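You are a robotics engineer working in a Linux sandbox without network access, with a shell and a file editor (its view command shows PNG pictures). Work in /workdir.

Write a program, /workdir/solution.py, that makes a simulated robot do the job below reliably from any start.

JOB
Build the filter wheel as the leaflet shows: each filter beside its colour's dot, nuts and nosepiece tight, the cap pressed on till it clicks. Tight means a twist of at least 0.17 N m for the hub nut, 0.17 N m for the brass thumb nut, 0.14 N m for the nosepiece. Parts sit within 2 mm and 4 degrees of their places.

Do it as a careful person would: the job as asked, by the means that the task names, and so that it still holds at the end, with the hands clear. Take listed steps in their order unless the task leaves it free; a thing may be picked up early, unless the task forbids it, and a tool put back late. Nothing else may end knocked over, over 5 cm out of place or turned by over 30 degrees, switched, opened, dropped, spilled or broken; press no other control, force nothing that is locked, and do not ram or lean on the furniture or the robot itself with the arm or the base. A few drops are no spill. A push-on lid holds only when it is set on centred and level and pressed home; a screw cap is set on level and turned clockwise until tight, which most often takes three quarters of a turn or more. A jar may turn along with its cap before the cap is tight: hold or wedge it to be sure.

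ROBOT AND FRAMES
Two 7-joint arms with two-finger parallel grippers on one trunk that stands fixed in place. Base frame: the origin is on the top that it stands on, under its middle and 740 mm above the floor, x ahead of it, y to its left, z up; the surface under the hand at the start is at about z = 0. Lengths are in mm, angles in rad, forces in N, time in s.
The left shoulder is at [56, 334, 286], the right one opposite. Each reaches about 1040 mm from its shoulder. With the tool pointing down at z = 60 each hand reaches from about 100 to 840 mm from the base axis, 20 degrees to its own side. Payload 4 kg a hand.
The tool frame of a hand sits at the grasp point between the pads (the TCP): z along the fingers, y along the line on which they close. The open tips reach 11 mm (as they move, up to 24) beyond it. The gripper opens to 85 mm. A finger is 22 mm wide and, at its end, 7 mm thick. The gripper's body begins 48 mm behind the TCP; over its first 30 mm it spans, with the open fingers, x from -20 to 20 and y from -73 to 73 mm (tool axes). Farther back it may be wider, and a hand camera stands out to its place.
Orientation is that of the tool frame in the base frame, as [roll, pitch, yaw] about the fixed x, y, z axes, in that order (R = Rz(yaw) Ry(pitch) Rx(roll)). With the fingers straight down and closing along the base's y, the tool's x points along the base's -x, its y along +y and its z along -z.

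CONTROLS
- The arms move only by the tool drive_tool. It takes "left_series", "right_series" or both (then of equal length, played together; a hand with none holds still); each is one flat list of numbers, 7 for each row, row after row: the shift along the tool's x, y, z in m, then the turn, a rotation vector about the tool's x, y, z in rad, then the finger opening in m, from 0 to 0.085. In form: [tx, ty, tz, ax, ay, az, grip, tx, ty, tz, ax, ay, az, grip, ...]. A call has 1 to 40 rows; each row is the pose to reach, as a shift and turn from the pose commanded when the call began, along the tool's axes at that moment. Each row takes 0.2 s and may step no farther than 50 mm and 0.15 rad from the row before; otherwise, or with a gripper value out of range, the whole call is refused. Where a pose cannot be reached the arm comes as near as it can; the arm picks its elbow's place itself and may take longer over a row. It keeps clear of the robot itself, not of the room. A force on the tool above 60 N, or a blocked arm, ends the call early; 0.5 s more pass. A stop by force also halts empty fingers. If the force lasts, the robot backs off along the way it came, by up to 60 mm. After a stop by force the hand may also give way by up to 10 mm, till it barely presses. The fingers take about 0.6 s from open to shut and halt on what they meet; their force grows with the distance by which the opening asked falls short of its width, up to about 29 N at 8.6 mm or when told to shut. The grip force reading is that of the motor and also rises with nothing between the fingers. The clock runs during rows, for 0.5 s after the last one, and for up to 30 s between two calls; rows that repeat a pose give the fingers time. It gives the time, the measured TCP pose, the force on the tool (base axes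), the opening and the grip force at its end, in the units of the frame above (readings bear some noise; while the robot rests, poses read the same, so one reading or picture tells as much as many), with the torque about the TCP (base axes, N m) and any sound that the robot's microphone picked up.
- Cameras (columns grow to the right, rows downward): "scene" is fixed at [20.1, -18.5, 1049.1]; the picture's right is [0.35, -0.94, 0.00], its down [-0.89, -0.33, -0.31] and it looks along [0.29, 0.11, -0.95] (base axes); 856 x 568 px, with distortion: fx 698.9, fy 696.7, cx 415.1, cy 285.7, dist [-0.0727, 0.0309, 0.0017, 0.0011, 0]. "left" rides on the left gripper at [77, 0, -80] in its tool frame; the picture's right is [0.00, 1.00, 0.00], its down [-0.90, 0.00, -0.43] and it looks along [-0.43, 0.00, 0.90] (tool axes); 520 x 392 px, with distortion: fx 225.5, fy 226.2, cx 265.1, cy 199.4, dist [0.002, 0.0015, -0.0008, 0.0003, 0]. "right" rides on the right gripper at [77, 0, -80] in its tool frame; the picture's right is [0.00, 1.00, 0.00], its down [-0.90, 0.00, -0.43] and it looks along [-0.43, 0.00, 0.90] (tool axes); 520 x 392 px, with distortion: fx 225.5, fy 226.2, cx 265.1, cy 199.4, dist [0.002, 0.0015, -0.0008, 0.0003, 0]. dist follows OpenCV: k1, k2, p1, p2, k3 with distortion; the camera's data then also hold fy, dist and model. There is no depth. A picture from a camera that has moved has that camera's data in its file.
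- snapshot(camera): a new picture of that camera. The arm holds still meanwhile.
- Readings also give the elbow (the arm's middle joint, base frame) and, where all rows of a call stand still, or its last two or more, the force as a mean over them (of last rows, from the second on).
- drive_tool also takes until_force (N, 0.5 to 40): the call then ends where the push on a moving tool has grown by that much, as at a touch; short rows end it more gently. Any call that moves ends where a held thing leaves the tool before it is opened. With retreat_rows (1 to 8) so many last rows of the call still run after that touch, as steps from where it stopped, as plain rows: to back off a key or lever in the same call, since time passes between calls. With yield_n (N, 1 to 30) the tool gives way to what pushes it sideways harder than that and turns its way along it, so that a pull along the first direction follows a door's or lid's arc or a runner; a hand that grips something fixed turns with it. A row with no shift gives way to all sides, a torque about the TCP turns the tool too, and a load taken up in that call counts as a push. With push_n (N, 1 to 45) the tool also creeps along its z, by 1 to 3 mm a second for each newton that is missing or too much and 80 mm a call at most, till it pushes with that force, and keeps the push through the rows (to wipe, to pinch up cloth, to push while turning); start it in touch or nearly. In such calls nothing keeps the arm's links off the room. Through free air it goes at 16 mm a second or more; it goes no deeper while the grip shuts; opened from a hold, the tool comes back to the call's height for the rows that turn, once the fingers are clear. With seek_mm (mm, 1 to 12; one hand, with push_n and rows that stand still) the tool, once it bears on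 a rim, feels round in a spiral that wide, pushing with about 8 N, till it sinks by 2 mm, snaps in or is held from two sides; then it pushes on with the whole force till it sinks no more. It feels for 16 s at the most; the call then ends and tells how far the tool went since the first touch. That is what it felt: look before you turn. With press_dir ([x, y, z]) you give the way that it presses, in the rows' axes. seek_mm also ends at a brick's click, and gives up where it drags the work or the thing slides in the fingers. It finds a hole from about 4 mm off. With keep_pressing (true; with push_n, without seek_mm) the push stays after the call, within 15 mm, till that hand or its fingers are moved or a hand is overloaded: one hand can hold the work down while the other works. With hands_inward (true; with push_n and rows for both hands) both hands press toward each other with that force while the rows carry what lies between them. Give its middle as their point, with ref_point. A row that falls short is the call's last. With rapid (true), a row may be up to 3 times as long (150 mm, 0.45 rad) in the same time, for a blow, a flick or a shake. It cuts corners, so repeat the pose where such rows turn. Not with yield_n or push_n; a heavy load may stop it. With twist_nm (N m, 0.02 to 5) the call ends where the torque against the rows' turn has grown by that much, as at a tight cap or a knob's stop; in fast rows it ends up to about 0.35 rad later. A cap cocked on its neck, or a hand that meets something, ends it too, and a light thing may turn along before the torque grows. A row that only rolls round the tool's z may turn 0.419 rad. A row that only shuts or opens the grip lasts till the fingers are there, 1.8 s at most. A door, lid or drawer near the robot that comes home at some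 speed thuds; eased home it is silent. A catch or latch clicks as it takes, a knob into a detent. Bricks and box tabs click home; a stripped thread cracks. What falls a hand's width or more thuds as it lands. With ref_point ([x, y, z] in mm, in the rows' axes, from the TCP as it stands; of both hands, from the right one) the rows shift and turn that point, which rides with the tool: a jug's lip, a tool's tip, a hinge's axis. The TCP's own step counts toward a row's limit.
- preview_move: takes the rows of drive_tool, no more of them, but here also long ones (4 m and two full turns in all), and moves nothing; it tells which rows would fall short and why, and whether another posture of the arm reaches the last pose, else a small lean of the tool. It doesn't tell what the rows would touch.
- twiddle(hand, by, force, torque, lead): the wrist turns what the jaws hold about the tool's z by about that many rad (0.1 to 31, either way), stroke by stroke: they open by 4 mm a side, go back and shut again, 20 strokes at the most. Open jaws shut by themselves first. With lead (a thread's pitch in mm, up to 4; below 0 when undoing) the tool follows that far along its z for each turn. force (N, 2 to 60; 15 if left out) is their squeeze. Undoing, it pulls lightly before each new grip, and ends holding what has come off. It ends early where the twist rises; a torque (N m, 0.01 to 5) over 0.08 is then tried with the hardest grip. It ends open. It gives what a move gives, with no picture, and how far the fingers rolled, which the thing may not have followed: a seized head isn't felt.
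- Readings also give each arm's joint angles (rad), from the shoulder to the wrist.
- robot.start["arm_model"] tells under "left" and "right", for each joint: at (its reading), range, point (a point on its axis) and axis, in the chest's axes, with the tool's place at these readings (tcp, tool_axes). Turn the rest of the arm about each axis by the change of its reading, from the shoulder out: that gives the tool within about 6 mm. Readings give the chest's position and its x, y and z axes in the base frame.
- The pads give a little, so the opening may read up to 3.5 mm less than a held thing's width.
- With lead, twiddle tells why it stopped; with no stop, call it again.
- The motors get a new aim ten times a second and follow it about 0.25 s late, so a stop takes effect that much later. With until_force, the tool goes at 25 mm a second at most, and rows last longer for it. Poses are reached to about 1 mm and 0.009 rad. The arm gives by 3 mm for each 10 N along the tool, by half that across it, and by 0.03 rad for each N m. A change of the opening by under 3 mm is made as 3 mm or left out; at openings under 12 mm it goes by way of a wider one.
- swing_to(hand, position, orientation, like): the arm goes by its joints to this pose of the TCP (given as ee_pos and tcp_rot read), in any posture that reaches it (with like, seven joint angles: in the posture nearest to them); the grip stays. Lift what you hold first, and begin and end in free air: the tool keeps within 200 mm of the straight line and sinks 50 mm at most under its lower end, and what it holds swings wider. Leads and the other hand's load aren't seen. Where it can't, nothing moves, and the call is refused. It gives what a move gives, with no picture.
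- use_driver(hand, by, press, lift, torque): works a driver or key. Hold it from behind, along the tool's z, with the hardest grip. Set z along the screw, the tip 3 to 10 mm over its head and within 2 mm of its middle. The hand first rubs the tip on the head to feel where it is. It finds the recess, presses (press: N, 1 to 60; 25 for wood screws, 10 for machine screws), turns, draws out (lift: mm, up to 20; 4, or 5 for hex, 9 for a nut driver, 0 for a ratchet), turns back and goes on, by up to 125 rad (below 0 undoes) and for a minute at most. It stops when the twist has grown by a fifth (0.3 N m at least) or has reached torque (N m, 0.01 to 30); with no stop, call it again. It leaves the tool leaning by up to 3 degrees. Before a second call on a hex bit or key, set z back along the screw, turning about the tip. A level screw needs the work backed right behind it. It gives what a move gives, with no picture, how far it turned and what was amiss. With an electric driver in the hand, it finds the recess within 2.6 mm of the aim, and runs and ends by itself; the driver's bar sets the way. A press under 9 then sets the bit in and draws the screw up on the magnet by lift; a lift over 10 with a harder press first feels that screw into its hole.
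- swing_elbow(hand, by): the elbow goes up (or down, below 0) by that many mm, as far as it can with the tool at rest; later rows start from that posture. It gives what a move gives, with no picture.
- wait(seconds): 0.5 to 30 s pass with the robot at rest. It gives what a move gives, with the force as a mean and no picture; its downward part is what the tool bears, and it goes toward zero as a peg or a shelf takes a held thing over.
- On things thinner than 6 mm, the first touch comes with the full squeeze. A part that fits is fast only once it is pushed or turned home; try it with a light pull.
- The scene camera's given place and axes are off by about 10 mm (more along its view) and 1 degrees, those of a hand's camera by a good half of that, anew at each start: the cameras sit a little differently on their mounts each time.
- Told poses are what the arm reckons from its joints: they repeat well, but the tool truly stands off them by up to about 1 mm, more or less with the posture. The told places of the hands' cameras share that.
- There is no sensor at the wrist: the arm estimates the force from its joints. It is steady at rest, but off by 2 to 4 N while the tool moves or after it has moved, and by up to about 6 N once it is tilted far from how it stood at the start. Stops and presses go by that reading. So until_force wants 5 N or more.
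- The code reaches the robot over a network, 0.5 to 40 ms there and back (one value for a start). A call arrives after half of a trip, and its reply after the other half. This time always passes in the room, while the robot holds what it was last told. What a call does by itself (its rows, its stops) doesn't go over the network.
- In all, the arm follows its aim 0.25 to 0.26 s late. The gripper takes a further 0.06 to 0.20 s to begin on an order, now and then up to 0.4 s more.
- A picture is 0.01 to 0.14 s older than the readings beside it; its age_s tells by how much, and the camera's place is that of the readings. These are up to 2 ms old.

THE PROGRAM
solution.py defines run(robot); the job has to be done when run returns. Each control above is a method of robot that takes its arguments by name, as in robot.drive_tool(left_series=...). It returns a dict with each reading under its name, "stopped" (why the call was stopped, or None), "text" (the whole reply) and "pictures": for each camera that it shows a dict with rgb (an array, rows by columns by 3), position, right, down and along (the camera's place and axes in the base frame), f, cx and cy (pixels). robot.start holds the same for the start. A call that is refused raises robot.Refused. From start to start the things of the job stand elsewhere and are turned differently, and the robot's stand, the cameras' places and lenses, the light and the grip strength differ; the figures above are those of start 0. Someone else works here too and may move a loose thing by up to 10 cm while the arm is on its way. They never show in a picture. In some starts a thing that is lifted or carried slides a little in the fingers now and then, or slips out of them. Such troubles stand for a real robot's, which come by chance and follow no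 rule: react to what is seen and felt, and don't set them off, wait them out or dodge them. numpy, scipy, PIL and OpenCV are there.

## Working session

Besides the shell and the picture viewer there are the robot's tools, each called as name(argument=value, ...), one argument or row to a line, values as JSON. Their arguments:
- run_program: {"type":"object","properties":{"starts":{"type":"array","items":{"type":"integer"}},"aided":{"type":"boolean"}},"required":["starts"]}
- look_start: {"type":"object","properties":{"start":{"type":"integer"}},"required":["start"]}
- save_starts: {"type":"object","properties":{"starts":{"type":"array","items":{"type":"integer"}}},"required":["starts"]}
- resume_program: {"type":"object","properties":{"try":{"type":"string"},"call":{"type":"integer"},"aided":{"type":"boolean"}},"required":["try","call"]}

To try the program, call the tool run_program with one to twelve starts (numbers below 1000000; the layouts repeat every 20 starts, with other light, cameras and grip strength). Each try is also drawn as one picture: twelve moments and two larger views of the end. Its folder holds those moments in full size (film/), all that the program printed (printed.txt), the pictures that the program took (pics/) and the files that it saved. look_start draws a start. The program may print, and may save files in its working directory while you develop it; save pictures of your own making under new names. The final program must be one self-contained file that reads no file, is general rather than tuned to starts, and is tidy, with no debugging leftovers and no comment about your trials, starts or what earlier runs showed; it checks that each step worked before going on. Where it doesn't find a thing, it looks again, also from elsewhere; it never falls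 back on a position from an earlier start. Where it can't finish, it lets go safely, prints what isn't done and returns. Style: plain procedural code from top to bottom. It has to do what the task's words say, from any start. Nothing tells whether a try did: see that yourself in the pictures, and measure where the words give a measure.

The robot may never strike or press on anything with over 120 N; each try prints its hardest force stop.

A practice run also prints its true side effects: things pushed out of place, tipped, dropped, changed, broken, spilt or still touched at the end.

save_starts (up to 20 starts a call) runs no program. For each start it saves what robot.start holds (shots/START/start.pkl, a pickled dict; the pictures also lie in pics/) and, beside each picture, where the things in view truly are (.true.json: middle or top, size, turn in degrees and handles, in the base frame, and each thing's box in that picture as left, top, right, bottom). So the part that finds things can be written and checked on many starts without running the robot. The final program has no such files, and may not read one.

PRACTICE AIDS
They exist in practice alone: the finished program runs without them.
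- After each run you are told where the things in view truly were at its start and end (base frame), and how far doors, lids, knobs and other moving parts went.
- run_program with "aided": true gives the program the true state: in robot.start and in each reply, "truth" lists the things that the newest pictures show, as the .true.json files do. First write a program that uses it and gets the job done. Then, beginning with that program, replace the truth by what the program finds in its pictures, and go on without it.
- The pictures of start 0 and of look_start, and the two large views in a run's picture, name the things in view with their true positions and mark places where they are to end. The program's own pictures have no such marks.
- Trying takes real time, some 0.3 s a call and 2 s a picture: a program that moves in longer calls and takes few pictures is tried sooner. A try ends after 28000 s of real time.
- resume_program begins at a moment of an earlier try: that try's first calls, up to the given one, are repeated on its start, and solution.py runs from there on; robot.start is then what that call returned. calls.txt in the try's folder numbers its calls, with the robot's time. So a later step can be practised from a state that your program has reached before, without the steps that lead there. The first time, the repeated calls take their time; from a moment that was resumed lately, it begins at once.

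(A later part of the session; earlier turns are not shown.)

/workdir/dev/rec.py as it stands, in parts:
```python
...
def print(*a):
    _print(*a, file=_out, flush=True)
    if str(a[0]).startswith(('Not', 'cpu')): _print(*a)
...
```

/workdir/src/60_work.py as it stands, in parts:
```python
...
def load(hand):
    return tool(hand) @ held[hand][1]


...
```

```bash
cd /workdir && cat src/50_know.py src/60_work.py
```

```text
# ---------------------------------------------------------------- keeping track of the parts

def add_thing(name, pose):
    things.append({"name": name, "pose": pose, "lost": False, "failed": []})


def forget(thing):
    things[:] = [other for other in things if other is not thing]


def known(name):
    return [thing for thing in things if thing["name"] == name and not thing["lost"]]


def pose_of(name):
    return next(pose for other, pose in scene() if other == name)


def missing():
    """The names of the parts that are neither on the base, nor in a hand, nor known on the table."""
    names = [thing["name"] for thing in things if not thing["lost"]] + [name for name, _ in fitted]
    names += [load[0] for load in held.values() if load]
    return [name for name in BULK if names.count(name) < (2 if name == "thumb nut" else 1)]


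def overlaps(name, pose):
    own = bulk_of(name, pose)
    others = np.vstack([ROBOT_BULK] + [bulk_of(thing["name"], thing["pose"]) for thing in things if not thing["lost"]])
    gaps = np.linalg.norm(own[:, None, :2] - others[:, :2], axis=2) - own[:, None, 2] - others[:, 2]
    return gaps[:, others[:, 3] < 10].min() < -8


def discover(views, corners=TABLE):
    """Searches the views for the missing parts, the large ones first."""
    for name in sorted(missing(), key=lambda name: -BULK[name][0][2]):
        stale = [thing for thing in things if thing["name"] == name and thing["lost"]]
        for thing in stale:
            forget(thing)
        for pose, score in find(name, views, corners):
            if score > 0.6 and name in missing() and not overlaps(name, pose):
                add_thing(name, pose)
                stale = sorted(stale, key=lambda thing: apart(thing["pose"], pose))[1:]
                dbg("found", name, pz(pose), score)
        things.extend(stale)


def refresh(view):
    """Checks that the loose parts in plain view still stand where they did, and searches for those that do not."""
    camera = eye(view)
    for thing in things:
        name, pose = thing["name"], thing["pose"]
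        if name != "base" and not thing["lost"] and apart(pose, camera) < 0.9 * camera[2, 3]:
            rim = apply(pose, circle(RING[name][0], RING[name][1], RING[name][2] + 2, 24, EITHER)[:, :3])
            if visible(view, name, pose, rim).mean() > 0.8:
                now, share = fit(name, pose, [view], "xy", (7, 4, 2, 1.5))
                if share < 0.4:
                    thing["lost"] = True
                    dbg("lost", name, pz(pose), share)
                elif apart(now, pose) > 3:
                    thing["pose"] = now
    if missing():
        discover([view], (camera[:2, 3] - camera[2, 3] * 1.2, camera[:2, 3] + camera[2, 3] * 1.2))


def scan(robot, hand, x):
    """Pictures along a line across the hand's side of the table."""
    poses = [tool_down((x, SIDE[hand] * y, 200), -SIDE[hand] * np.pi / 2) for y in (380, 240, 100, -40)]
    return [look(robot, hand) for pose in poses if in_reach(hand, pose) and travel(robot, hand, pose)]


def calibrate(robot, hand):
    """Finds the base and learns from it how the hand's camera sits on its mount; gives the pictures taken."""
    views = []
    for x in (330, 450, 240):
        views += scan(robot, hand, x)
        found = [result for view in views for result in find("base", [view], free="xyz") if result[1] > 0.6]
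        if found:
            break
    else:
        return None
    pose = max(found, key=lambda result: result[1])[0]
    base = upright(*pose[:2, 3], 0, heading(pose))
    out = base[:2, 3] - SHOULDER[hand][:2]
    close = []
    for roll, back, z in ((-1.5, 10, 105), (0, 50, 105), (0, 0, 190), (1.5, 10, 105)):
        goal = tool_down((*base[:2, 3], z), np.arctan2(out[1], out[0]) + SIDE[hand] * roll) @ frame((-back, 0, 0))
        if travel(robot, hand, goal if in_reach(hand, goal) else shifted(goal, (*(60 * out / np.linalg.norm(out)), 0))):
            close.append(look(robot, hand))
    base, share = fit("base", base, close, "xy", (14, 10, 6, 4, 2, 1.5), calibrate=True)
    base, _ = fit("base", base, close + views, "xy", (4, 3, 2, 2), calibrate=True)
    dbg("calibrated", hand, pz(base), share, _, mount[hand][:3, 3])
    if share < 0.6 or len(close) < 3:
        return None
    if known("base"):
        offset[hand] = pose_of("base")[:3, 3] - base[:3, 3]
        return [{**view, "tool": shifted(view["tool"], offset[hand])} for view in views]
    add_thing("base", base)
    return views


def look_round(robot, hand, place):
    """Searches the table round a place, from above."""
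    out = place[:2, 3] - SHOULDER[hand][:2]
    span, bearing = np.linalg.norm(out), np.arctan2(out[1], out[0])
    views = []
    for roll in (0, 1.2, -1.2):
        middle = SHOULDER[hand][:2] + out / span * np.clip(span, 270, 620)
        goal = tool_down((max(middle[0], 170), np.clip(middle[1], -420, 520), 190), bearing + roll)
        if in_reach(hand, goal) and travel(robot, hand, goal):
            views.append(look(robot, hand))
            refresh(views[-1])
            if len(views) > 1:
                discover(views, (place[:2, 3] - 220, place[:2, 3] + 220))
        if not missing():
            break


def search(robot, name):
    """Looks for a part round where it was last seen, and then all over the table."""
    for thing in [thing for thing in things if thing["name"] == name and thing["lost"]]:
        hand = "left" if thing["pose"][1, 3] > 0 else "right"
        park(robot, OTHER[hand])
        look_round(robot, hand, thing["pose"])
    for x in (330, 450, 240):
        for hand in HANDS:
            if not known(name):
                park(robot, OTHER[hand])
                views = scan(robot, hand, x)
                for view in views:
                    refresh(view)
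                discover(views)
    return bool(known(name))


# ---------------------------------------------------------------- taking and setting down

def settled_fit(name, pose, views):
    """Fits a part in views from two sides, which also tell a little of its height."""
    found, _ = fit(name, pose, views, "xyz", (5, 3, 2, 1.5))
    dbg("   z", name, pz(found)[:3], pose[2, 3])
    found[2, 3] = pose[2, 3] + np.clip(0.5 * (found[2, 3] - pose[2, 3]), -0.6, 0.6)
    return fit(name, found, views, "xy", (2, 1.5))


def pick(robot, hand, thing, yaw, lean):
    """Takes a thing; tells whether it is in the hand."""
    name = thing["name"]
    width, tips = GRIP[name]
    opening[hand] = width + WIDER
    thing["failed"].append((hand, yaw))
    if not hover(robot, hand, grasp_pose(name, thing["pose"], yaw, lean)):
        return False
    views = [look(robot, hand)]
    pose, share = fit(name, thing["pose"], views, "xy", (8, 5, 3, 1.5))
    dbg(" look1", pz(pose), share)
    thing["lost"] = share < 0.45
    refresh(views[0])
    goal = grasp_pose(name, pose, yaw, lean)
    if thing["lost"] or clearance([shifted(goal, (0, 0, up)) for up in (0, 20)], loaded_balls(hand), obstacles(thing)) < 1:
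        return False
    if not come_down(robot, hand, shifted(goal, (0, 0, height_of(name) - tips + 6))):
        return False
    views.append(look(robot, hand))
    if fit(name, pose, views[1:], "xy", (4, 2, 1.5))[1] < 0.3:
        thing["lost"] = True
        dbg(" lost at look2")
        return False
    thing["pose"], share = pose, share = settled_fit(name, pose, views)
    dbg(" look2", pz(pose), share)
    goal = grasp_pose(name, pose, yaw, lean)
    for _ in range(2):
        if straight(robot, hand, goal, 5, until_force=10):
            break
    if tool(hand)[2, 3] > goal[2, 3] + 2:
        return False
    grasp = np.linalg.inv(tool(hand)) @ pose
    grasp = frame((0, -grasp[1, 3], 0)) @ grasp
    set_fingers(robot, hand, 0)
    held[hand] = name, grasp
    if not gripping(hand):
        held[hand] = None
        set_fingers(robot, hand, width + WIDER)
        return False
    forget(thing)
    view = look(robot, hand)
    seen, share = fit(name, view["tool"] @ grasp, [view], "xy", (3, 2, 1.5))
    sighting[hand] = np.linalg.inv(view["tool"]) @ seen
    dbg(" shut", name, readings[hand + "_opening"], readings[hand + "_gripper_force"], grasp[:3, 3], sighting[hand][:3, 3] - grasp[:3, 3], share)
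    if name in KEYED:
        held[hand] = name, sighting[hand]
    rise(robot, hand, 15, 8)
    return True


def has_slid(view):
    """Whether the part in the hand has shifted since it was taken."""
    hand, name = view["hand"], view["held"][0]
    before = view["tool"] @ sighting[hand]
    now, share = fit(name, before, [view], "xy", (6, 3, 2, 1.5))
    dbg("   in hand", pz(np.linalg.inv(before) @ now), share, view["width"])
    return apart(before, now) > 0.8 or abs(wrap(heading(now) - heading(before))) > 0.012


def load(hand):
    return tool(hand) @ held[hand][1]


def carrying(hand, pose, yaw):
    """The tool's pose that has the held part stand at pose; a round part is turned to suit the tool's yaw."""
    goal = pose @ np.linalg.inv(held[hand][1])
    if yaw is None:
        return goal
    return pose @ upright(0, 0, 0, yaw - heading(goal)) @ np.linalg.inv(held[hand][1])


def let_go(robot, hand):
    name = held[hand][0]
    held[hand] = None
    set_fingers(robot, hand, GRIP[name][0] + LOOSER)


def set_down(robot, hand, spot, yaw):
    """Stands the held part on a free spot of the table."""
    name, goal = held[hand][0], carrying(hand, spot, yaw)
    if travel(robot, hand, shifted(goal, (0, 0, 14))) or gripping(hand):
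        for _ in range(3):
            rise(robot, hand, -load(hand)[2, 3] - 8, 2 + load(hand)[2, 3] / 30, until_force=8)
            if load(hand)[2, 3] < 5:
                break
    pose, dropped = load(hand), not gripping(hand)
    dbg(" set down", pz(pose), dropped)
    let_go(robot, hand)
    add_thing(name, upright(*pose[:2, 3], 0, heading(pose)))
    things[-1]["lost"] = dropped
    rise(robot, hand, 20)


def set_aside(robot, hand):
    """Stands the held part on the nearest free spot that the hand can reach."""
    name, bulk = held[hand][0], obstacles()
    for spot in free_spots(name, load(hand)) if gripping(hand) else []:
        out = spot[:2, 3] - SHOULDER[hand][:2]
        yaws = np.arctan2(out[1], out[0]) + np.radians(np.arange(-90, 91, 30))
        cost, yaw = min((grasp_cost(hand, carrying(hand, spot, yaw), GRIP[name][0] + WIDER, bulk), yaw) for yaw in yaws)
        if cost < 4:
            return set_down(robot, hand, spot, yaw)
    return set_down(robot, hand, upright(*load(hand)[:2, 3]), heading(tool(hand)))


# ---------------------------------------------------------------- fitting

def seat_of(step):
    _, onto, place = step
    return pose_of(onto) @ upright(*place)


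def update(name, pose):
    """Takes note of the measured pose of the base, or of a part on it."""
    if name == "base":
        known("base")[0]["pose"] = pose
    else:
        fitted[:] = [(other, np.linalg.inv(pose_of("base")) @ pose if other == name else place) for other, place in fitted]


def aim(robot, hand, step, yaw):
    """Brings the held part just over its seat, measured afresh; gives that seat, or None if something is amiss."""
    name, onto, _ = step
    yaw = None if name in KEYED else yaw
    if not hover(robot, hand, carrying(hand, seat_of(step), yaw)):
        return None
    views = [look(robot, hand)]
    if not gripping(hand) or has_slid(views[0]):
        return None
    for part in dict.fromkeys(("base", onto)):
        pose, share = fit(part, pose_of(part), views, "xy", (8, 5, 3, 1.5))
        dbg(" ref1", part, pz(pose), share)
        if share < 0.4:
            return None
        update(part, pose)
    above = shifted(carrying(hand, seat_of(step), yaw), (0, 0, ENTRY[name][0] + 4))
    if not come_down(robot, hand, above):
        return None
    views.append(look(robot, hand))
    if not gripping(hand) or has_slid(views[1]):
        return None
    pose, share = settled_fit(onto, pose_of(onto), views)
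    dbg(" ref2", onto, pz(pose), share)
    return pose @ upright(*step[2])


def line_up(robot, hand, seat, height):
    """Nudges the held part over the seat; the joints stick a little, so that takes a few goes."""
    for _ in range(4):
        miss = seat[:3, 3] + (0, 0, height) - load(hand)[:3, 3]
        if np.linalg.norm(miss[:2]) < 0.4 and abs(miss[2]) < 1:
            break
        drive(robot, hand, [shifted(tool(hand), miss * (0.8, 0.8, 1))] * 2)
    dbg("   lined up", _, pz(np.linalg.inv(seat) @ load(hand)))


def insert(robot, hand, seat):
    """Lowers the held part onto its mate, feeling for the way in if it meets a rim; tells whether it went in."""
    entry, rest = ENTRY[held[hand][0]]
    line_up(robot, hand, seat, entry + 2)
    for attempt in range(4):
        height = load(hand)[2, 3] - seat[2, 3]
        if attempt < 2:
            rise(robot, hand, rest - height - 5, 1.5, until_force=8)
        else:
            drive(robot, hand, [tool(hand)] * 2, push_n=10, seek_mm=2 * attempt - 1)
        dbg(" down", attempt, pz(np.linalg.inv(seat) @ load(hand)), readings[hand + "_wrist_force"])
        if load(hand)[2, 3] - seat[2, 3] < rest + min(0.4 * (entry - rest), 2.5):
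            return gripping(hand)
    return False


def screw_home(robot, hand, seat):
    """Turns the held part down its thread till the twist has twice in a row risen to what is asked."""
    name = held[hand][0]
    grasp, height = held[hand][1], load(hand)[2, 3] - seat[2, 3]
    held[hand], stops, turned = None, 0, 0
    for _ in range(12):
        reply = note(robot.twiddle(hand=hand, by=2 * np.pi, force=60, torque=TWIST[name], lead=PITCH if height > 0.5 else 0.1))
        opening[hand] = GRIP[name][0] + 10
        rolled = float(reply["fingers rolled"])
        turned += rolled
        stops = stops * (rolled < 1.5) + 1 if "twist" in str(reply["stopped"]) else 0
        height = max(height - PITCH * rolled / (2 * np.pi), 0)
        dbg(" twiddled", pz(np.linalg.inv(seat) @ tool(hand) @ grasp), height, stops)
        if stops == 2 or turned > 2 * np.pi * (ENTRY[name][1] / PITCH + 3):
            break
        straight(robot, hand, grasp_pose(name, shifted(seat, (0, 0, height)), heading(tool(hand))))
    return stops == 2 or height == 0


def press_home(robot, hand, seat):
    """Presses on the cap with shut fingers till it clicks."""
    top = seat[:3, 3] + (0, 0, BULK["cap"][0][3] + ENTRY["cap"][1])
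    above = tool_down(top + (0, 0, tip_reach(0) + 7), heading(tool(hand)))
    straight(robot, hand, above, 10)
    set_fingers(robot, hand, 0)
    rise(robot, hand, -14, 1.5, until_force=6)
    for force in (15, 25, 35, 45):
        if clicked():
            break
        drive(robot, hand, [tool(hand)] * 8, push_n=force)
        dbg(" pressed", force, tool(hand)[:3, 3] - top - (0, 0, tip_reach(0)), readings[hand + "_wrist_force"])
    rise(robot, hand, 25)
    return clicked()


def clicked():
    """Whether the cap has snapped on, and not popped off since."""
    news = [sound for sound in sounds if "snap" in sound or "click" in sound or "pop" in sound]
    return bool(news) and "pop" not in news[-1]


def inspect(robot, hand, name, seat):
    """Backs the empty hand off and measures where the part sits."""
    above = grasp_pose(name, seat, heading(tool(hand)))
    straight(robot, hand, shifted(above, (0, 0, 35)), 12)
    views = [look(robot, hand)]
    hover(robot, hand, shifted(above, (0, 0, 20)))
    views.append(look(robot, hand))
    pose, share = fit(name, seat, views, "xyz", (6, 4, 2, 1.5))
    dbg(" placed", name, pz(np.linalg.inv(seat) @ pose), share)
    return pose, share


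def do_step(robot, step):
    """Fits one part; tells whether it is on."""
    name = step[0]
    for _ in range(10):
        if not known(name) and not search(robot, name):
            return False
        choices = [(*plan(thing, seat_of(step)), thing) for thing in known(name)]
        (cost, hand, lean, take, give), spot, thing = min(choices, key=lambda choice: choice[0][0])
        dbg("=====", name, hand, cost, "lean", lean, "twist", twist(hand, grasp_pose(name, thing["pose"], take, lean)), "spot", None if spot is None else spot[:2, 3])
        if not np.isfinite(cost):
            return False
        park(robot, OTHER[hand])
        if not pick(robot, hand, thing, take, lean):
            continue
        if spot is not None:
            set_down(robot, hand, spot, give)
            continue
        seat = aim(robot, hand, step, give)
        sounds.clear()
        if seat is None or not insert(robot, hand, seat):
            dbg(" AMISS")
            set_aside(robot, hand)
            continue
        if name in TWIST:
            home = screw_home(robot, hand, seat)
        else:
            let_go(robot, hand)
            home = name != "cap" or press_home(robot, hand, seat)
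        pose, share = inspect(robot, hand, name, seat)
        fitted.append((name, np.linalg.inv(pose_of("base")) @ seat))
        return home
    return False


def run(robot):
    note(robot.start)
    views = []
    for hand in HANDS:
        swing(robot, hand, rest_pose(hand))
    for hand in HANDS:
        views += calibrate(robot, hand)
        park(robot, hand)
    discover(views)
    for name in missing():
        search(robot, name)
    for step in STEPS:
        keep()
        if not do_step(robot, step):
            print("Not done:", step[0])
            break
    for hand in HANDS:
        park(robot, hand)
```

```bash
cd /workdir && cat dev/rec.py dev/fast.py dev/fin.py dev/tr.py dev/ev.py dev/a1.py dev/st.py dev/x2.py dev/sub.py mk.sh; ls runs | tail -30; python3 dev/fin.py 016
```

```text
# ======== development wrapper (not part of the final program) ========
_out = open('debug.txt', 'w')
_print = print
def print(*a):
    _print(*a, file=_out, flush=True)
    if str(a[0]).startswith(('Not', 'cpu')): _print(*a)
import pickle as _pk, time as _tm, traceback as _tb
_run = run
_log = []
class _Rec:
    def __init__(s, r): s.r = r; s.start = r.start; s.Refused = r.Refused; s._keep('start', {}, r.start)
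    def _keep(s, n, kw, rep):
        d = dict(rep)
        d['pictures'] = {c: {**p, 'rgb': cv2.imencode('.png', p['rgb'])[1]} for c, p in rep.get('pictures', {}).items()}
        _log.append((n, kw, d))
    def __getattr__(s, n):
        def f(**kw):
            try: rep = getattr(s.r, n)(**kw)
            except s.Refused as e:
                print('   REFUSED', n, e); _log.append((n, kw, 'refused ' + str(e))); raise
            s._keep(n, kw, rep)
            t = [l for l in rep['text'].split('\n') if not l.startswith(('left_', 'right_', 'chest', 'time_s', 'left joints', 'right joints', 'truth', 'head pan'))]
            t = [l.replace('the force on the tool changed by as much as was asked; the commanded pose now lies on the row\'s line, as far along as the tool got', 'force') for l in t]
            if (t or rep['stopped']) and n not in ('snapshot',) and not (n == 'swing_elbow' and not rep['stopped']): print('   #%d %s t=%s' % (len(_log) - 1, n, rep.get('time_s')), ' | '.join(t)[:400])
            return rep
        return f
def dbg(*a):
    print('[%d]' % (len(_log) - 1), *[np.round(x, 2) if isinstance(x, (np.ndarray, float)) else x for x in a])
def run(robot):
    np.set_printoptions(precision=2, suppress=True, linewidth=170)
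    t0 = _tm.process_time()
    try: _run(_Rec(robot))
    finally:
        _pk.dump(_log, open('log.pkl', 'wb')); print('cpu', round(_tm.process_time() - t0, 1))
def pz(p): return np.r_[p[:3,3],np.degrees(turn_of(upright(0,0,0,-heading(p))@p)[:2]),np.degrees(heading(p))]
_states={}
def keep():
    _states[len(_log)-1]=_pk.dumps(dict(readings={k:v for k,v in readings.items() if k!='pictures'},opening=opening,offset=offset,mount=mount,balance=balance,held=held,sighting=sighting,things=things,fitted=fitted))
    _pk.dump(_states,open('states.pkl','wb')); dbg('state kept')
def restore(b):
    import base64
    for k,v in _pk.loads(base64.b64decode(b)).items():
        g=globals()[k]
        if isinstance(g,dict): g.update(v)
        else: g[:]=v
# development only: no screwing, no pressing
STEPS[:] = [s for s in STEPS if s[0] != "hub nut"]
def screw_home(robot, hand, seat):
    let_go(robot, hand); return True
def press_home(robot, hand, seat): return True
STEPS[-1] = ("cap", "nosepiece", (0, 0, 28.5, 0))
STEPS[-2] = ("nosepiece", "cover", (0, -40, 31.5, 0))
ENTRY["nosepiece"] = (3, 0.5)
import sys,pickle,glob,os,numpy as np
# last true pose of each part, against its place
ANG={"red": -90, "orange": -30, "yellow": 30,"green": 90, "blue": 150, "purple": 210}
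for d in sorted(glob.glob(f'/workdir/runs/{sys.argv[1]}*')):
    L=pickle.load(open(d+'/log.pkl','rb'));last={}
    for i,(n,kw,r) in enumerate(L):
        if isinstance(r,dict):
            for th in r.get('truth') or []: last[th['name']]=(i,th)
    if not last: continue
    b=last['drive base'][1];out=[]
    for k,(i,th) in last.items():
        if k in('drive base','filter wheel leaflet','brass thumb nut'): continue
        a=np.radians(b['yaw']);R=np.array([[np.cos(a),np.sin(a)],[-np.sin(a),np.cos(a)]])
        p=R@(np.array(th['centre'][:2])-b['centre'][:2]);w=k.split()[0];extra=''
        if k.endswith(' filter'):
            q=np.radians(ANG[w]);p=np.array([[np.cos(q),np.sin(q)],[-np.sin(q),np.cos(q)]])@p-(40,0)
        elif 'nose' in k or 'cap' in k: p=p-(0,-40)
        elif 'nut' not in k: extra=' yaw%+d'%((th['yaw']-b['yaw']+180)%360-180)
        out.append('%s@%d(%.1f,%.1f) z%d t%d%s'%(k.split()[-1 if 'filter' not in k.split()[-1] else 0],i,*p,th['centre'][2],th['tilt'],extra))
    print(os.path.basename(d),'; '.join(out))
import sys,pickle,numpy as np
# truth history of things: prints changes
run=sys.argv[1];pat=sys.argv[2] if len(sys.argv)>2 else ''
L=pickle.load(open(f'/workdir/runs/{run}/log.pkl','rb'))
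last={};t=0
for i,(n,kw,r) in enumerate(L):
    if not isinstance(r,dict): continue
    t=r.get('time_s',t)
    for th in r.get('truth') or []:
        if pat not in th['name']: continue
        c=np.array(th['centre']);key=th['name']
        seen=last.setdefault(key,[])
        if not any(np.abs(c-a).max()<1.5 and abs(b-th['tilt'])<2 for a,b in seen[-3:]):
            if seen or pat: print(i,n,t,key,c,'yaw',th['yaw'],'tilt',th['tilt'],{k:v for k,v in th.items() if k not in('name','centre','yaw','tilt','size','box','foot_top_z')})
            seen.append((c,th['tilt']))
import sys,re,glob,os
for d in sorted(glob.glob(f'/workdir/runs/{sys.argv[1]}*')):
    f=d+'/debug.txt' if os.path.exists(d+'/debug.txt') else d+'/printed.txt'
    print('==',os.path.basename(d));cur='';started=False
    for l in open(f):
        l=l.rstrip().replace('; the commanded pose is now the measured one','')
        if '=====' in l: cur=l[:60];started=True;continue
        v=[float(x) for x in re.findall(r'-?\d+\.?\d*',l.split(']',1)[-1])] if l.startswith('[') else []
        odd=any(k in l for k in ('AMISS','lost','REFUSED','reach','heard','down 1','down 2','down 3','Not done','Traceback','Error','blocked','left the tool','!!')) and 'heard: snap' not in l
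        odd|=started and ' found ' in l
        if 'in hand' in l: odd|=max(abs(v[0]),abs(v[1]))>0.7 or abs(v[5])>0.5
        if 'placed' in l: odd|=(v[0]**2+v[1]**2)**.5>1.5 or v[6]<0.3
        if 'stopped' in l and ': force' not in l and 'twist at the wrist' not in l: odd=True
        if odd:
            if cur: print(cur);cur=''
            print('    ',l[:230])
exec(open('/workdir/dev/off.py').read())
def dbg(*a): print(*a)
def state(run,i):
    S=pickle.load(open(f'/workdir/runs/{run}/states.pkl','rb'))
    k=max(j for j in S if j<=i)
    for n,v in pickle.loads(S[k]).items():
        g=globals()[n]
        if isinstance(g,dict): g.update(v)
        else: g[:]=v
def view_at(L,i):
    for n,kw,r in L[:i]:
        if isinstance(r,dict) and n!='snapshot': readings.update(r)
    return view_of(L[i][1]['camera'],L[i][2])
if __name__=='__main__':
    run='014_start26';L=load_log(run);state(run,281)
    th=known('cover')[0];forget(th)
    held['right']=('cover',np.linalg.inv(view_at(L,278)['tool'])@upright(463.18,-192.5,0.22,np.radians(-90.64)))
    V=[view_at(L,281),view_at(L,283)]
    b=upright(258.41,-47.39,0,np.radians(173.06))
    ims=[]
    for v in V:
        print(pz(fit('base',b,[v],'xy',(5,3,2,1.5))[0]))
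        im=np.clip(v['lens']['rgb']*balance['right']*1.3,0,255).astype(np.uint8);im=cv2.resize(im,None,fx=1.6,fy=1.6)
        for q in edges_in(v,'base',b)[1]: cv2.circle(im,tuple(int(a) for a in (q+0.5)*1.6),1,(0,255,255),-1)
        ims.append(im)
    cv2.imwrite('v/a.png',np.hstack(ims)[...,::-1])
import sys,pickle,base64
S=pickle.load(open(f'/workdir/runs/{sys.argv[1]}/states.pkl','rb'))
print('STATE=%r'%base64.b64encode(S[int(sys.argv[2])]).decode())
def run(robot):
    restore(STATE); note(robot.start)
    step = STEPS[13]
    hand, seat = prepare(robot, step)
    keep()
    for f in (10, 18, 26, 35, 45):
        drive(robot, hand, [tool(hand)] * 8, push_n=f)
        dbg(' pushed', f, pz(np.linalg.inv(seat) @ tool(hand) @ held[hand][1]), readings[hand + '_wrist_force'])
        in_hand(look(robot, hand))
        if 'click' in readings['text']: break
    release(robot, hand, step, seat)
    keep()
def sub(f,a,b,n=1):
    s=open('/workdir/'+f).read(); assert s.count(a)>=1,(f,a); open('/workdir/'+f,'w').write(s.replace(a,b) if n==0 else s.replace(a,b,n))
def cut(f,a,b,new):
    s=open('/workdir/'+f).read(); i=s.index(a); j=s.index(b,i) if b else len(s); open('/workdir/'+f,'w').write(s[:i]+new+s[j:])
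#!/bin/bash
# usage: mk.sh files... -> solution.py
cat "$@" > solution.py && python3 -m py_compile solution.py && echo ok $(wc -l < solution.py) lines
008_start31
008_start34
009_start34
010_start34
011_start34
012_start34
013_start34
014_start26
014_start28
014_start34
015_start21
015_start23
015_start24
015_start27
015_start28
015_start29
015_start30
015_start32
016_start27
016_start32
016_start33
016_start35
016_start36
016_start37
016_start38
016_start39
016_start40
016_start42
016_start45
016_start51
016_start27 carousel@389(0.0,0.0) z29 t0 yaw+0; red@389(0.1,-0.2) z29 t2; orange@389(-0.3,0.2) z29 t2; yellow@389(-0.2,-0.5) z30 t1; green@389(0.1,-0.2) z30 t2; blue@389(0.5,0.8) z29 t1; purple@389(-0.2,-0.5) z29 t2; plate@389(0.0,0.0) z45 t0 yaw+0; cover@389(0.0,0.0) z42 t0 yaw+0; nut@389(312.5,-67.4) z6 t0; nosepiece@389(-0.2,-0.1) z69 t0; cap@389(-0.2,-0.1) z87 t0
016_start32 carousel@428(0.4,-0.9) z29 t0 yaw+0; red@428(0.7,0.9) z29 t2; orange@428(1.0,0.1) z29 t0; yellow@428(0.0,-0.8) z29 t2; green@428(-0.7,-0.8) z29 t2; blue@428(-1.2,0.3) z31 t2; purple@428(-0.8,1.3) z29 t2; plate@428(0.9,0.4) z45 t1 yaw+0; cover@428(0.9,0.4) z42 t0 yaw+0; nut@428(-313.9,-170.9) z6 t0; nosepiece@428(0.5,0.2) z69 t0; cap@428(0.5,0.2) z87 t0
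016_start33 carousel@339(0.0,0.0) z29 t0 yaw+0; red@339(0.2,-0.2) z31 t0; orange@339(-0.6,0.0) z29 t2; yellow@339(-0.6,-0.2) z29 t2; green@339(0.3,0.8) z29 t1; blue@339(0.3,0.4) z29 t1; purple@339(-0.0,0.6) z29 t2; plate@339(0.0,0.0) z45 t1 yaw+1; cover@339(0.0,0.0) z42 t0 yaw+1; nut@339(228.3,-123.5) z6 t0; nosepiece@339(0.9,0.7) z69 t0; cap@339(0.9,0.7) z87 t0
016_start35 carousel@387(-0.1,-1.0) z29 t0 yaw-1; orange@387(-0.2,-0.2) z29 t2; yellow@387(-1.2,-0.3) z29 t2; green@292(-0.8,0.6) z29 t2; blue@387(0.7,0.2) z30 t0; purple@387(0.2,-0.1) z29 t0; plate@387(0.0,0.0) z45 t0 yaw-1; cover@387(-1.0,0.1) z42 t0 yaw+0; nosepiece@387(-0.5,-0.1) z69 t0; cap@387(-1.5,-0.0) z87 t0; red@387(1.1,-0.6) z29 t0; nut@387(354.0,237.0) z6 t0
016_start36 carousel@342(0.0,0.0) z29 t0 yaw+0; red@342(0.5,0.2) z29 t2; orange@342(0.3,-0.0) z29 t0; yellow@342(0.0,-0.7) z29 t0; green@342(-0.2,-1.1) z29 t2; blue@342(-0.4,-0.7) z29 t2; purple@342(0.3,0.3) z29 t0; plate@342(0.0,0.0) z45 t0 yaw+0; cover@342(0.0,0.0) z42 t0 yaw+0; nut@342(8.7,270.9) z6 t0; nosepiece@342(-0.1,0.4) z69 t0; cap@342(-0.1,0.4) z87 t0
016_start37 carousel@341(0.0,0.0) z29 t0 yaw+0; red@341(-0.0,0.6) z29 t1; orange@341(0.2,-0.2) z30 t0; yellow@341(-0.2,-0.9) z29 t2; green@341(-0.6,-0.2) z29 t0; blue@341(0.2,-0.2) z29 t2; purple@341(0.3,0.4) z29 t2; plate@341(0.0,0.0) z45 t0 yaw+0; cover@341(0.8,-0.6) z42 t0 yaw+0; nut@341(195.3,-297.7) z6 t0; nosepiece@341(0.0,-0.8) z69 t0; cap@341(0.0,-0.8) z87 t0
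016_start38 carousel@335(0.0,0.0) z29 t0 yaw+0; red@335(0.6,-0.7) z29 t1; orange@335(-0.2,0.1) z29 t0; yellow@335(-0.4,-0.2) z29 t2; blue@335(-0.2,0.1) z29 t2; purple@335(0.9,0.4) z29 t2; plate@335(0.0,0.0) z45 t0 yaw+0; cover@335(-1.0,-0.2) z42 t0 yaw+0; nut@335(-5.6,220.8) z6 t0; nosepiece@335(-0.8,0.4) z69 t0; cap@335(-0.8,0.4) z87 t0; green@292(-0.5,0.2) z29 t2
016_start39 carousel@318(0.0,0.0) z29 t0 yaw+0; red@318(0.3,-0.4) z29 t2; orange@318(0.3,-0.8) z30 t1; yellow@318(-0.0,-0.6) z29 t0; green@318(-0.6,-0.0) z30 t2; blue@318(-0.8,0.1) z29 t2; purple@318(0.8,-0.0) z29 t2; plate@318(0.0,0.0) z45 t1 yaw-1; cover@318(-0.4,-0.9) z42 t0 yaw+0; nut@318(-222.6,-327.8) z6 t0; nosepiece@318(-0.4,-0.3) z69 t0; cap@318(-0.4,-0.3) z87 t0
016_start40 carousel@336(-0.1,-1.0) z29 t0 yaw+0; orange@336(0.3,-0.3) z29 t0; yellow@336(-0.6,-0.9) z29 t2; green@336(0.3,0.1) z30 t0; blue@336(-1.0,0.3) z29 t0; purple@336(0.6,0.7) z29 t2; plate@336(0.0,0.0) z45 t0 yaw+0; cover@336(0.0,0.0) z42 t0 yaw+0; nosepiece@336(-0.8,0.8) z69 t0; cap@336(0.2,0.7) z87 t0; red@336(0.3,0.1) z29 t2; nut@336(-269.4,-191.6) z6 t0
016_start42 carousel@351(1.0,-0.1) z29 t0 yaw-8; red@351(-1.2,-5.0) z30 t2; orange@351(-0.6,-4.6) z29 t2; yellow@351(-0.5,-5.3) z29 t0; green@351(-0.3,-6.1) z29 t0; blue@351(-1.0,-6.0) z29 t2; purple@351(-0.5,-5.3) z31 t2; plate@351(0.0,0.0) z45 t1 yaw+0; cover@351(0.1,1.0) z42 t0 yaw+0; nut@351(-110.2,-383.8) z6 t0; nosepiece@351(-0.0,0.9) z69 t0; cap@351(1.0,0.9) z87 t0
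016_start45 carousel@351(0.0,0.0) z29 t0 yaw+0; red@351(0.3,0.4) z29 t0; orange@351(0.2,-0.8) z29 t2; yellow@351(0.2,-0.2) z29 t0; green@351(0.3,0.4) z29 t2; blue@351(-0.0,0.6) z29 t2; purple@351(0.3,0.8) z29 t2; plate@351(0.0,0.0) z45 t0 yaw+0; cover@351(0.9,0.4) z42 t0 yaw+0; nut@351(217.6,209.6) z6 t0; nosepiece@351(0.0,0.6) z69 t0; cap@351(0.9,1.0) z87 t0
016_start51 carousel@345(0.0,0.0) z29 t0 yaw+0; red@345(-0.2,-0.4) z29 t2; orange@345(0.3,0.7) z29 t3; yellow@345(0.0,-0.0) z29 t0; green@345(-0.4,0.6) z29 t1; blue@345(-0.4,1.4) z29 t0; purple@345(0.0,-0.0) z29 t2; plate@345(0.0,0.0) z45 t0 yaw+0; cover@345(0.3,-1.0) z42 t0 yaw+0; nosepiece@345(-0.1,-0.8) z69 t0; cap@345(-0.1,-0.8) z87 t0; nut@345(8.9,302.8) z6 t0
```

View /workdir/start0/pics/000_scene.png

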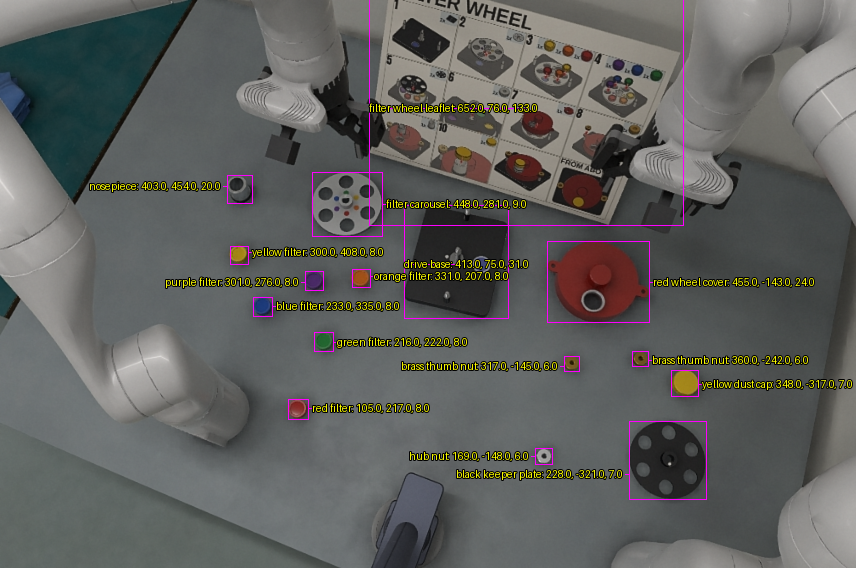

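```bash
cd /workdir && python3 - <<'E'
import pickle,numpy as np
L=pickle.load(open('runs/016_start42/log.pkl','rb'))
last=None
for i,(n,kw,r) in enumerate(L):
    if not isinstance(r,dict): continue
    d={th['name']:th for th in r.get('truth') or []}
    if 'filter carousel' in d:
        c=d['filter carousel'];b=d.get('drive base',{})
        k=(tuple(c['centre']),c['yaw'],c['tilt'],b.get('yaw'))
        if k!=last: print(i,n,k)
        last=k
E
grep -n "" runs/016_start42/debug.txt | sed -n 1,140p | cut -c1-200
```

```text
0 start ((429.0, 207.0, 9.0), -5.0, 0, 3.0)
46 drive_tool ((428.0, 207.0, 9.0), -5.0, 0, 3.0)
48 drive_tool ((428.0, 207.0, 24.0), -6.0, 0, 3.0)
49 drive_tool ((357.0, 65.0, 82.0), 3.0, 0, 3.0)
51 drive_tool ((410.0, 37.0, 64.0), 3.0, 0, 3.0)
53 drive_tool ((411.0, 36.0, 62.0), 3.0, 0, 3.0)
54 drive_tool ((410.0, 37.0, 62.0), 3.0, 0, 3.0)
55 drive_tool ((411.0, 36.0, 29.0), 3.0, 0, 3.0)
75 drive_tool ((410.0, 36.0, 29.0), 3.0, 2, 3.0)
76 drive_tool ((410.0, 36.0, 29.0), 3.0, 0, 3.0)
97 drive_tool ((410.0, 36.0, 29.0), 4.0, 2, 3.0)
98 drive_tool ((410.0, 36.0, 29.0), 3.0, 0, 3.0)
119 drive_tool ((410.0, 36.0, 29.0), 3.0, 2, 3.0)
120 drive_tool ((410.0, 36.0, 29.0), 3.0, 0, 3.0)
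142 drive_tool ((410.0, 36.0, 29.0), 3.0, 2, 3.0)
143 drive_tool ((411.0, 36.0, 29.0), 3.0, 0, 3.0)
165 drive_tool ((410.0, 36.0, 29.0), 2.0, 2, 3.0)
166 drive_tool ((411.0, 36.0, 29.0), 1.0, 0, 3.0)
167 drive_tool ((411.0, 36.0, 29.0), 3.0, 0, 3.0)
185 drive_tool ((410.0, 36.0, 29.0), 3.0, 2, 3.0)
186 drive_tool ((410.0, 36.0, 29.0), 3.0, 0, 3.0)
201 drive_tool ((411.0, 36.0, 29.0), 3.0, 2, 3.0)
202 drive_tool ((411.0, 36.0, 29.0), -6.0, 0, 3.0)
203 drive_tool ((411.0, 36.0, 29.0), -5.0, 0, 3.0)
222 drive_tool ((410.0, 36.0, 29.0), -5.0, 1, 3.0)
223 drive_tool ((411.0, 36.0, 29.0), -5.0, 0, 3.0)
1:[21] calibrated left [409.42  36.23   0.     0.     0.     2.72] 0.96 0.96 [ 83.57   7.25 -89.22]
2:[39] calibrated right [410.25  35.41   0.     0.     0.     2.75] 0.95 0.96 [ 73.91   0.94 -79.07]
3:[40] found cover [ 402.08 -189.7     0.      0.      0.    -99.37] 0.87
4:[40] found carousel [428.36 206.86   0.     0.     0.    -5.78] 0.95
5:[40] found keeper [ 203.91 -179.25    0.      0.      0.     42.54] 0.98
6:[40] found cap [ 499.69 -351.08    0.      0.      0.      0.  ] 0.92
7:[40] found nosepiece [406.54 376.12   0.     0.     0.     0.  ] 0.94
8:[40] found red filter [118.37 139.41   0.     0.     0.     0.  ] 0.96
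9:[40] found orange filter [161.46   1.46   0.     0.     0.     0.  ] 0.97
10:[40] found yellow filter [181.2  224.48   0.     0.     0.     0.  ] 0.95
11:[40] found green filter [217.73 142.47   0.     0.     0.     0.  ] 0.97
12:[40] found blue filter [263.94 260.25   0.     0.     0.     0.  ] 0.82
13:[40] found purple filter [333.36 174.46   0.     0.     0.     0.  ] 0.97
14:[40] found hub nut [ 317.78 -352.06    0.      0.      0.      0.  ] 0.98
15:[40] found thumb nut [ 225.6  -468.23    0.      0.      0.      0.  ] 0.96
16:[40] found thumb nut [ 176.01 -289.02    0.      0.      0.      0.  ] 0.96
17:[40] state kept
18:[40] ===== carousel left 1.28 lean 0.0 twist -0.29 spot None
19:[42]  look1 [428.33 207.29   0.     0.     0.    -5.5 ] 0.98
20:[44]    z carousel [428.39 207.36   0.14] 0.0
21:[44]  look2 [428.38 207.37   0.07   0.     0.    -5.49] 0.99
22:[47]  shut carousel 22.1 31.9 [ 0.04  0.   31.63] [ 0.02  0.   -0.  ] 0.97
23:[50]    in hand [-0.    0.01 -0.   -0.   -0.   -0.02] 0.93 22.1
24:[50]  ref1 base [409.87  36.63   0.     0.     0.     2.72] 0.97
25:[52]    in hand [-0.    0.    0.    0.   -0.    0.02] 0.97 22.1
26:[52]    z base [409.87  36.63   0.23] 0.0
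27:[52]  ref2 base [409.87  36.62   0.12   0.     0.     2.69] 0.92
28:[54]    lined up 2 [-0.21 -0.04 33.15  0.19 -0.04 -0.02]
29:   #55 drive_tool t=126.0 stopped in row 27 (left hand): force
30:[55]  down 0 [ 0.28 -0.26 -0.25  0.19 -0.04  0.09] [0.5, -0.4, 0.1]
31:[60]  placed carousel [-0.02 -0.37 -0.36  0.    0.    0.05] 0.98
32:[60] state kept
33:[60] ===== red filter right 4.11 lean 0.0 twist -0.14 spot None
34:[63]  look1 [119.2  139.72   0.     0.     0.     0.  ] 0.92
35:[65]    z red filter [119.48 139.69   0.51] 0.0
36:[65]  look2 [119.45 139.62   0.25   0.     0.     0.  ] 0.87
37:[68]  shut red filter 27.6 31.6 [ 0.23  0.   30.05] [-0.12  0.11 -0.  ] 0.49
38:[71]    in hand [-0.22  0.19  0.    0.    0.   -0.  ] 0.44 27.6
39:[71]  ref1 base [409.57  36.22   0.     0.     0.     2.7 ] 0.79
40:[71]  ref1 carousel [409.87  36.5   20.12   0.     0.     2.76] 0.93
41:[73]    in hand [-0.24  0.09  0.    0.    0.   -0.  ] 0.56 27.6
42:[73]    z carousel [409.74  36.53  20.1 ] 20.12
43:[73]  ref2 carousel [409.74  36.53  20.11   0.     0.     2.82] 0.96
44:[74]    lined up 1 [-0.06 -0.32  6.65 -0.11  0.03 59.8 ]
45:   #75 drive_tool t=159.0 stopped in row 9 (right hand): force
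46:[75]  down 0 [-0.78  0.36 -0.45 -0.   -0.   59.8 ] [1.6, 0.7, 0.1]
47:[80]  placed red filter [-0.46 -0.38 -0.84  0.    0.   -0.  ] 0.96
48:[80] state kept
49:[80] ===== orange filter right 4.12 lean 0.0 twist -0.49 spot None
50:[82]  look1 [161.99   1.21   0.     0.     0.     0.  ] 0.92
51:[84]    z orange filter [162.08   1.26   0.52] 0.0
52:[84]  look2 [162.     1.17   0.26   0.     0.     0.  ] 0.9
53:[87]  shut orange filter 28.1 32.5 [ 0.28  0.   30.34] [ 0.19 -0.22  0.  ] 0.7
54:[90]    in hand [ 0.03 -0.01 -0.   -0.    0.    0.  ] 0.44 28.1
55:[90]  ref1 base [409.36  36.12   0.     0.     0.     2.75] 0.84
56:[90]  ref1 carousel [409.59  36.45  20.12   0.     0.     2.97] 0.98
57:[92]    in hand [ 0.05  0.05  0.   -0.   -0.   -0.  ] 0.53 28.1
58:[92]    z carousel [409.54  36.56  19.96] 20.12
59:[92]  ref2 carousel [409.56  36.55  20.04   0.     0.     3.01] 0.99
60:[96]    lined up 3 [-0.27  0.05  7.32  0.04 -0.2  14.96]
61:   #97 drive_tool t=185.1 stopped in row 9 (right hand): force
62:[97]  down 0 [ 0.26  0.16 -0.68 -0.08 -0.08 14.96] [2.1, -0.6, -0.2]
63:[102]  placed orange filter [-0.73  0.   -0.74  0.    0.    0.  ] 0.94
64:[102] state kept
65:[102] ===== yellow filter right 5.01 lean 0.0 twist -0.05 spot None
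66:[104]  look1 [181.63 224.83   0.     0.     0.     0.  ] 0.92
67:[106]    z yellow filter [181.66 224.77  -0.57] 0.0
68:[106]  look2 [181.69 224.83  -0.29   0.     0.     0.  ] 0.86
69:[109]  shut yellow filter 27.6 31.8 [-0.02  0.   30.29] [ 0.1  -0.01  0.  ] 0.52
70:[112]    in hand [-0.19 -0.13  0.   -0.   -0.   -0.  ] 0.54 27.6
71:[112]  ref1 base [408.91  35.7    0.     0.     0.     2.68] 0.86
72:[112]  ref1 carousel [408.85  35.89  20.12   0.     0.     3.42] 0.98
73:[114]    in hand [-0.27  0.12  0.   -0.   -0.   -0.  ] 0.51 27.6
74:[114]    z carousel [408.82  35.93  19.73] 20.12
75:[114]  ref2 carousel [408.86  35.95  19.92   0.     0.     3.45] 0.98
76:[118]    lined up 3 [  0.34  -0.13   7.09  -0.13  -0.03 -60.15]
77:[119]  down 0 [  0.47  -0.24  -1.31  -0.18  -0.01 -60.15] [0.9, -1.7, 5.1]
78:[124]  placed yellow filter [ 0.2  -0.02 -0.55  0.    0.   -0.  ] 0.91
79:[124] state kept
80:[124] ===== purple filter left 3.96 lean 0.0 twist 0.01 spot None
81:[127]  look1 [333.85 174.57   0.     0.     0.     0.  ] 0.92
82:[129]    z purple filter [333.86 174.63  -0.35] 0.0
83:[129]  look2 [333.9  174.61  -0.17   0.     0.     0.  ] 0.82
84:[132]  shut purple filter 27.6 31.5 [-0.03  0.   30.67] [-0.11  0.06 -0.  ] 0.34
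85:[135]    in hand [-0.02 -0.03  0.   -0.    0.   -0.  ] 0.33 27.6
86:[135]  ref1 base [409.81  35.96   0.     0.     0.     2.63] 0.94
87:[135]  ref1 carousel [409.59  35.69  20.12   0.     0.     2.92] 0.96
88:[137]    in hand [ 0.08 -0.05  0.   -0.    0.   -0.  ] 0.34 27.6
89:[137]    z carousel [409.54  35.73  20.04] 20.12
90:[137]  ref2 carousel [409.54  35.72  20.08   0.     0.     2.92] 0.96
91:[141]    lined up 3 [  0.86  -0.25   7.75  -0.14  -0.25 120.27]
92:   #142 drive_tool t=243.7 stopped in row 9 (left hand): force
93:[142]  down 0 [ -0.18   0.2   -0.05   0.01  -0.21 120.21] [1.0, 0.3, 2.2]
94:[147]  placed purple filter [-0.59 -0.67  0.42  0.    0.    0.  ] 0.85
95:[147] state kept
96:[147] ===== blue filter right 5.88 lean 0.0 twist 0.07 spot None
97:[150]  look1 [263.56 261.19   0.     0.     0.     0.  ] 0.92
98:[152]    z blue filter [263.45 261.18  -0.67] 0.0
99:[152]  look2 [263.46 261.24  -0.34   0.     0.     0.  ] 0.81
100:[155]  shut blue filter 28.1 31.5 [ 0.09  0.   30.33] [ 0.13 -0.03 -0.  ] 0.39
101:[158]    in hand [-0.12 -0.04 -0.   -0.    0.    0.  ] 0.47 28.1
102:[158]  ref1 base [409.12  36.02   0.     0.     0.     2.82] 0.93
103:[158]  ref1 carousel [409.46  36.32  20.12   0.     0.     3.  ] 0.97
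104:[160]    in hand [-0.16  0.02  0.    0.    0.    0.  ] 0.54 28.1
105:[160]    z carousel [409.56  36.25  20.04] 20.12
106:[160]  ref2 carousel [409.57  36.26  20.08   0.     0.     2.9 ] 0.98
107:[164]    lined up 3 [  -0.27   -0.53    7.39    0.1    -0.09 -164.76]
108:[165]  down 0 [  -0.62   -0.8    -1.41    0.26   -0.13 -164.82] [2.1, 2.2, 5.4]
109:[170]  placed blue filter [-1.25 -0.4   0.43  0.    0.   -0.  ] 0.93
110:[170] state kept
111:[170] ===== green filter left 4.11 lean 0.0 twist -0.16 spot None
112:[173]  look1 [218.03 142.53   0.     0.     0.     0.  ] 0.72
113:[175]    z green filter [218.1  142.43   0.42] 0.0
114:[175]  look2 [218.05 142.54   0.21   0.     0.     0.  ] 0.67
115:[178]  shut green filter 28.1 31.9 [-0.8   0.   30.39] [0.3  0.11 0.  ] 0.32
116:[181]    in hand [0.18 0.07 0.   0.   0.   0.  ] 0.3 28.1
117:[181]  ref1 base [409.38  35.93   0.     0.     0.     2.66] 0.94
118:[181]  ref1 carousel [409.87  35.56  20.12   0.     0.     2.49] 0.95
119:[183]    in hand [ 0.18 -0.   -0.   -0.   -0.   -0.  ] 0.32 28.1
120:[183]    z carousel [409.98  35.55  19.92] 20.12
121:[183]  ref2 carousel [409.98  35.57  20.02   0.     0.     2.66] 0.94
122:[184]    lined up 1 [ -0.02  -0.07   7.79  -0.06  -0.24 -29.75]
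123:   #185 drive_tool t=307.6 stopped in row 10 (left hand): force
124:[185]  down 0 [  0.07  -0.27  -0.91  -0.06  -0.24 -29.75] [0.6, -0.7, 2.5]
125:[190]  placed green filter [-0.31  0.28 -1.05  0.    0.    0.  ] 0.89
126:[190] state kept
127:[190] ===== keeper left 2.3 lean 0.0 twist 0.73 spot None
128:[192]  look1 [ 204.14 -180.31    0.      0.      0.     42.6 ] 0.9
129:[194]    z keeper [ 204.2  -180.15   -0.19] 0.0
130:[194]  look2 [ 204.22 -180.16   -0.09    0.      0.     42.65] 0.7
131:[197]  shut keeper 21.1 31.4 [ 0.02  0.   27.89] [ 0.19  0.05 -0.  ] 0.8
132:   #198 drive_tool t=321.0 stopped in row 3 (left hand): the held thing left the tool; the commanded pose is now the measured one
133:[200]  AMISS
134:[201]  set down [391.99  93.07  30.61  -0.65  -0.48   2.65] True
135:[205] found keeper [ 202.87 -179.77    0.      0.      0.     41.53] 0.94
136:[205] ===== keeper left 2.29 lean 0.0 twist 0.72 spot None
137:[207]  look1 [ 203.79 -179.54    0.      0.      0.     41.47] 0.93
138:[209]    z keeper [ 203.81 -179.55   -0.29] 0.0
139:[209]  look2 [ 203.84 -179.58   -0.14    0.      0.     41.51] 0.9
140:[212]  shut keeper 21.1 31.9 [-0.06  0.   28.74] [0.46 0.03 0.  ] 0.8
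```

```bash
cd /workdir && python3 dev/fin.py 014; python3 - <<'E'
import pickle,numpy as np,glob,os
for d in sorted(glob.glob('runs/01[456]*')):
    L=pickle.load(open(d+'/log.pkl','rb'))
    for i,(n,kw,r) in enumerate(L):
        if isinstance(r,dict) and r['stopped'] and 'left the tool' in str(r['stopped']):
            hand='left' if 'left_series' in kw else 'right'
            # previous pose
            j=i-1
            while not isinstance(L[j][2],dict) or hand+'_ee_pos' not in L[j][2]: j-=1
            print(os.path.basename(d),i,hand,'from',L[j][2][hand+'_ee_pos'],'at',r[hand+'_ee_pos'],'open',L[j][2][hand+'_opening'],r[hand+'_opening'],r.get('heard'),len(kw[hand+'_series'])//7, r['stopped'][:30])
E
```

```text
014_start26 carousel@424(1.0,0.1) z29 t0 yaw+0; red@424(0.2,0.9) z29 t0; orange@424(0.6,-0.7) z29 t2; yellow@424(-0.1,-0.6) z29 t2; green@424(-0.7,-0.2) z29 t2; blue@424(-0.0,0.1) z30 t0; purple@424(0.3,0.3) z29 t1; plate@424(0.0,0.0) z44 t0 yaw+0; cover@424(0.1,-1.0) z42 t0 yaw+0; nut@424(0.0,0.0) z56 t0; nosepiece@424(-0.1,-0.3) z67 t0; cap@424(-0.1,-0.3) z83 t0
014_start28 carousel@219(0.0,0.0) z29 t0 yaw+1; red@219(-0.4,-0.2) z29 t0; orange@219(0.4,0.3) z29 t0; yellow@219(-0.2,0.1) z29 t2; green@219(-239.4,-125.9) z8 t0; blue@219(-304.8,227.4) z8 t0; purple@219(0.6,0.7) z29 t1; plate@219(212.0,-8.5) z7 t0 yaw-142; cover@219(30.7,205.6) z24 t0 yaw-96; nut@219(169.3,153.5) z6 t0; nosepiece@219(-90.7,-366.5) z20 t0; cap@219(137.2,389.0) z7 t0
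014_start34 carousel@424(0.7,-0.7) z29 t0 yaw+0; red@424(1.0,-0.0) z30 t0; orange@424(0.8,0.1) z29 t0; yellow@424(0.2,-1.0) z29 t2; green@424(-1.1,-0.7) z30 t0; blue@424(-0.2,0.4) z29 t2; purple@424(-0.2,1.0) z30 t0; plate@424(0.0,0.0) z44 t0 yaw+0; cover@424(0.7,0.7) z42 t0 yaw+0; nut@424(0.0,0.0) z56 t0; nosepiece@424(0.0,0.4) z67 t0; cap@424(0.0,0.4) z83 t0
015_start27 48 left from [462.9, 189.8, 46.5] at [446.8, 147.9, 105.2] open 21.2 0.0 None 9 stopped in row 4 (left hand): 
015_start27 104 left from [304.9, 91.2, 44.8] at [327.6, 37.3, 103.7] open 27.5 0.0 None 9 stopped in row 6 (left hand): 
015_start27 347 right from [408.5, -365.3, 40.4] at [395.1, -160.3, 137.4] open 38.1 0.0 thud 16 stopped in row 11 (right hand)
015_start28 272 right from [414.7, -147.9, 73.3] at [412.4, -135.0, 131.9] open 34.0 0.0 None 17 stopped in row 4 (right hand):
015_start32 269 right from [278.7, -409.6, 43.1] at [294.1, -357.7, 106.0] open 21.5 0.0 thud 18 stopped in row 5 (right hand):
015_start32 282 right from [266.7, -419.4, 42.4] at [252.9, -174.1, 105.5] open 21.5 0.0 None 21 stopped in row 14 (right hand)
016_start27 361 right from [328.6, -45.4, 145.0] at [269.9, -39.0, 41.4] open 37.6 6.0 None 10 stopped in row 9 (right hand):
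016_start32 275 right from [381.4, -332.9, 41.6] at [361.2, -241.5, 40.5] open 21.8 0.0 None 32 stopped in row 6 (right hand):
016_start32 319 right from [350.2, 139.4, 26.4] at [350.3, 139.4, 41.1] open 21.5 0.0 None 3 stopped in row 3 (right hand):
016_start32 376 left from [387.1, 409.8, 63.3] at [334.6, 327.2, 68.7] open 31.4 0.0 None 36 stopped in row 8 (left hand): 
016_start35 143 left from [283.1, 362.6, 47.1] at [257.3, -31.4, 46.8] open 27.6 0.0 None 37 stopped in row 34 (left hand):
016_start42 198 left from [204.5, -179.9, 28.0] at [204.4, -179.7, 42.6] open 21.1 0.0 None 3 stopped in row 3 (left hand): 
```

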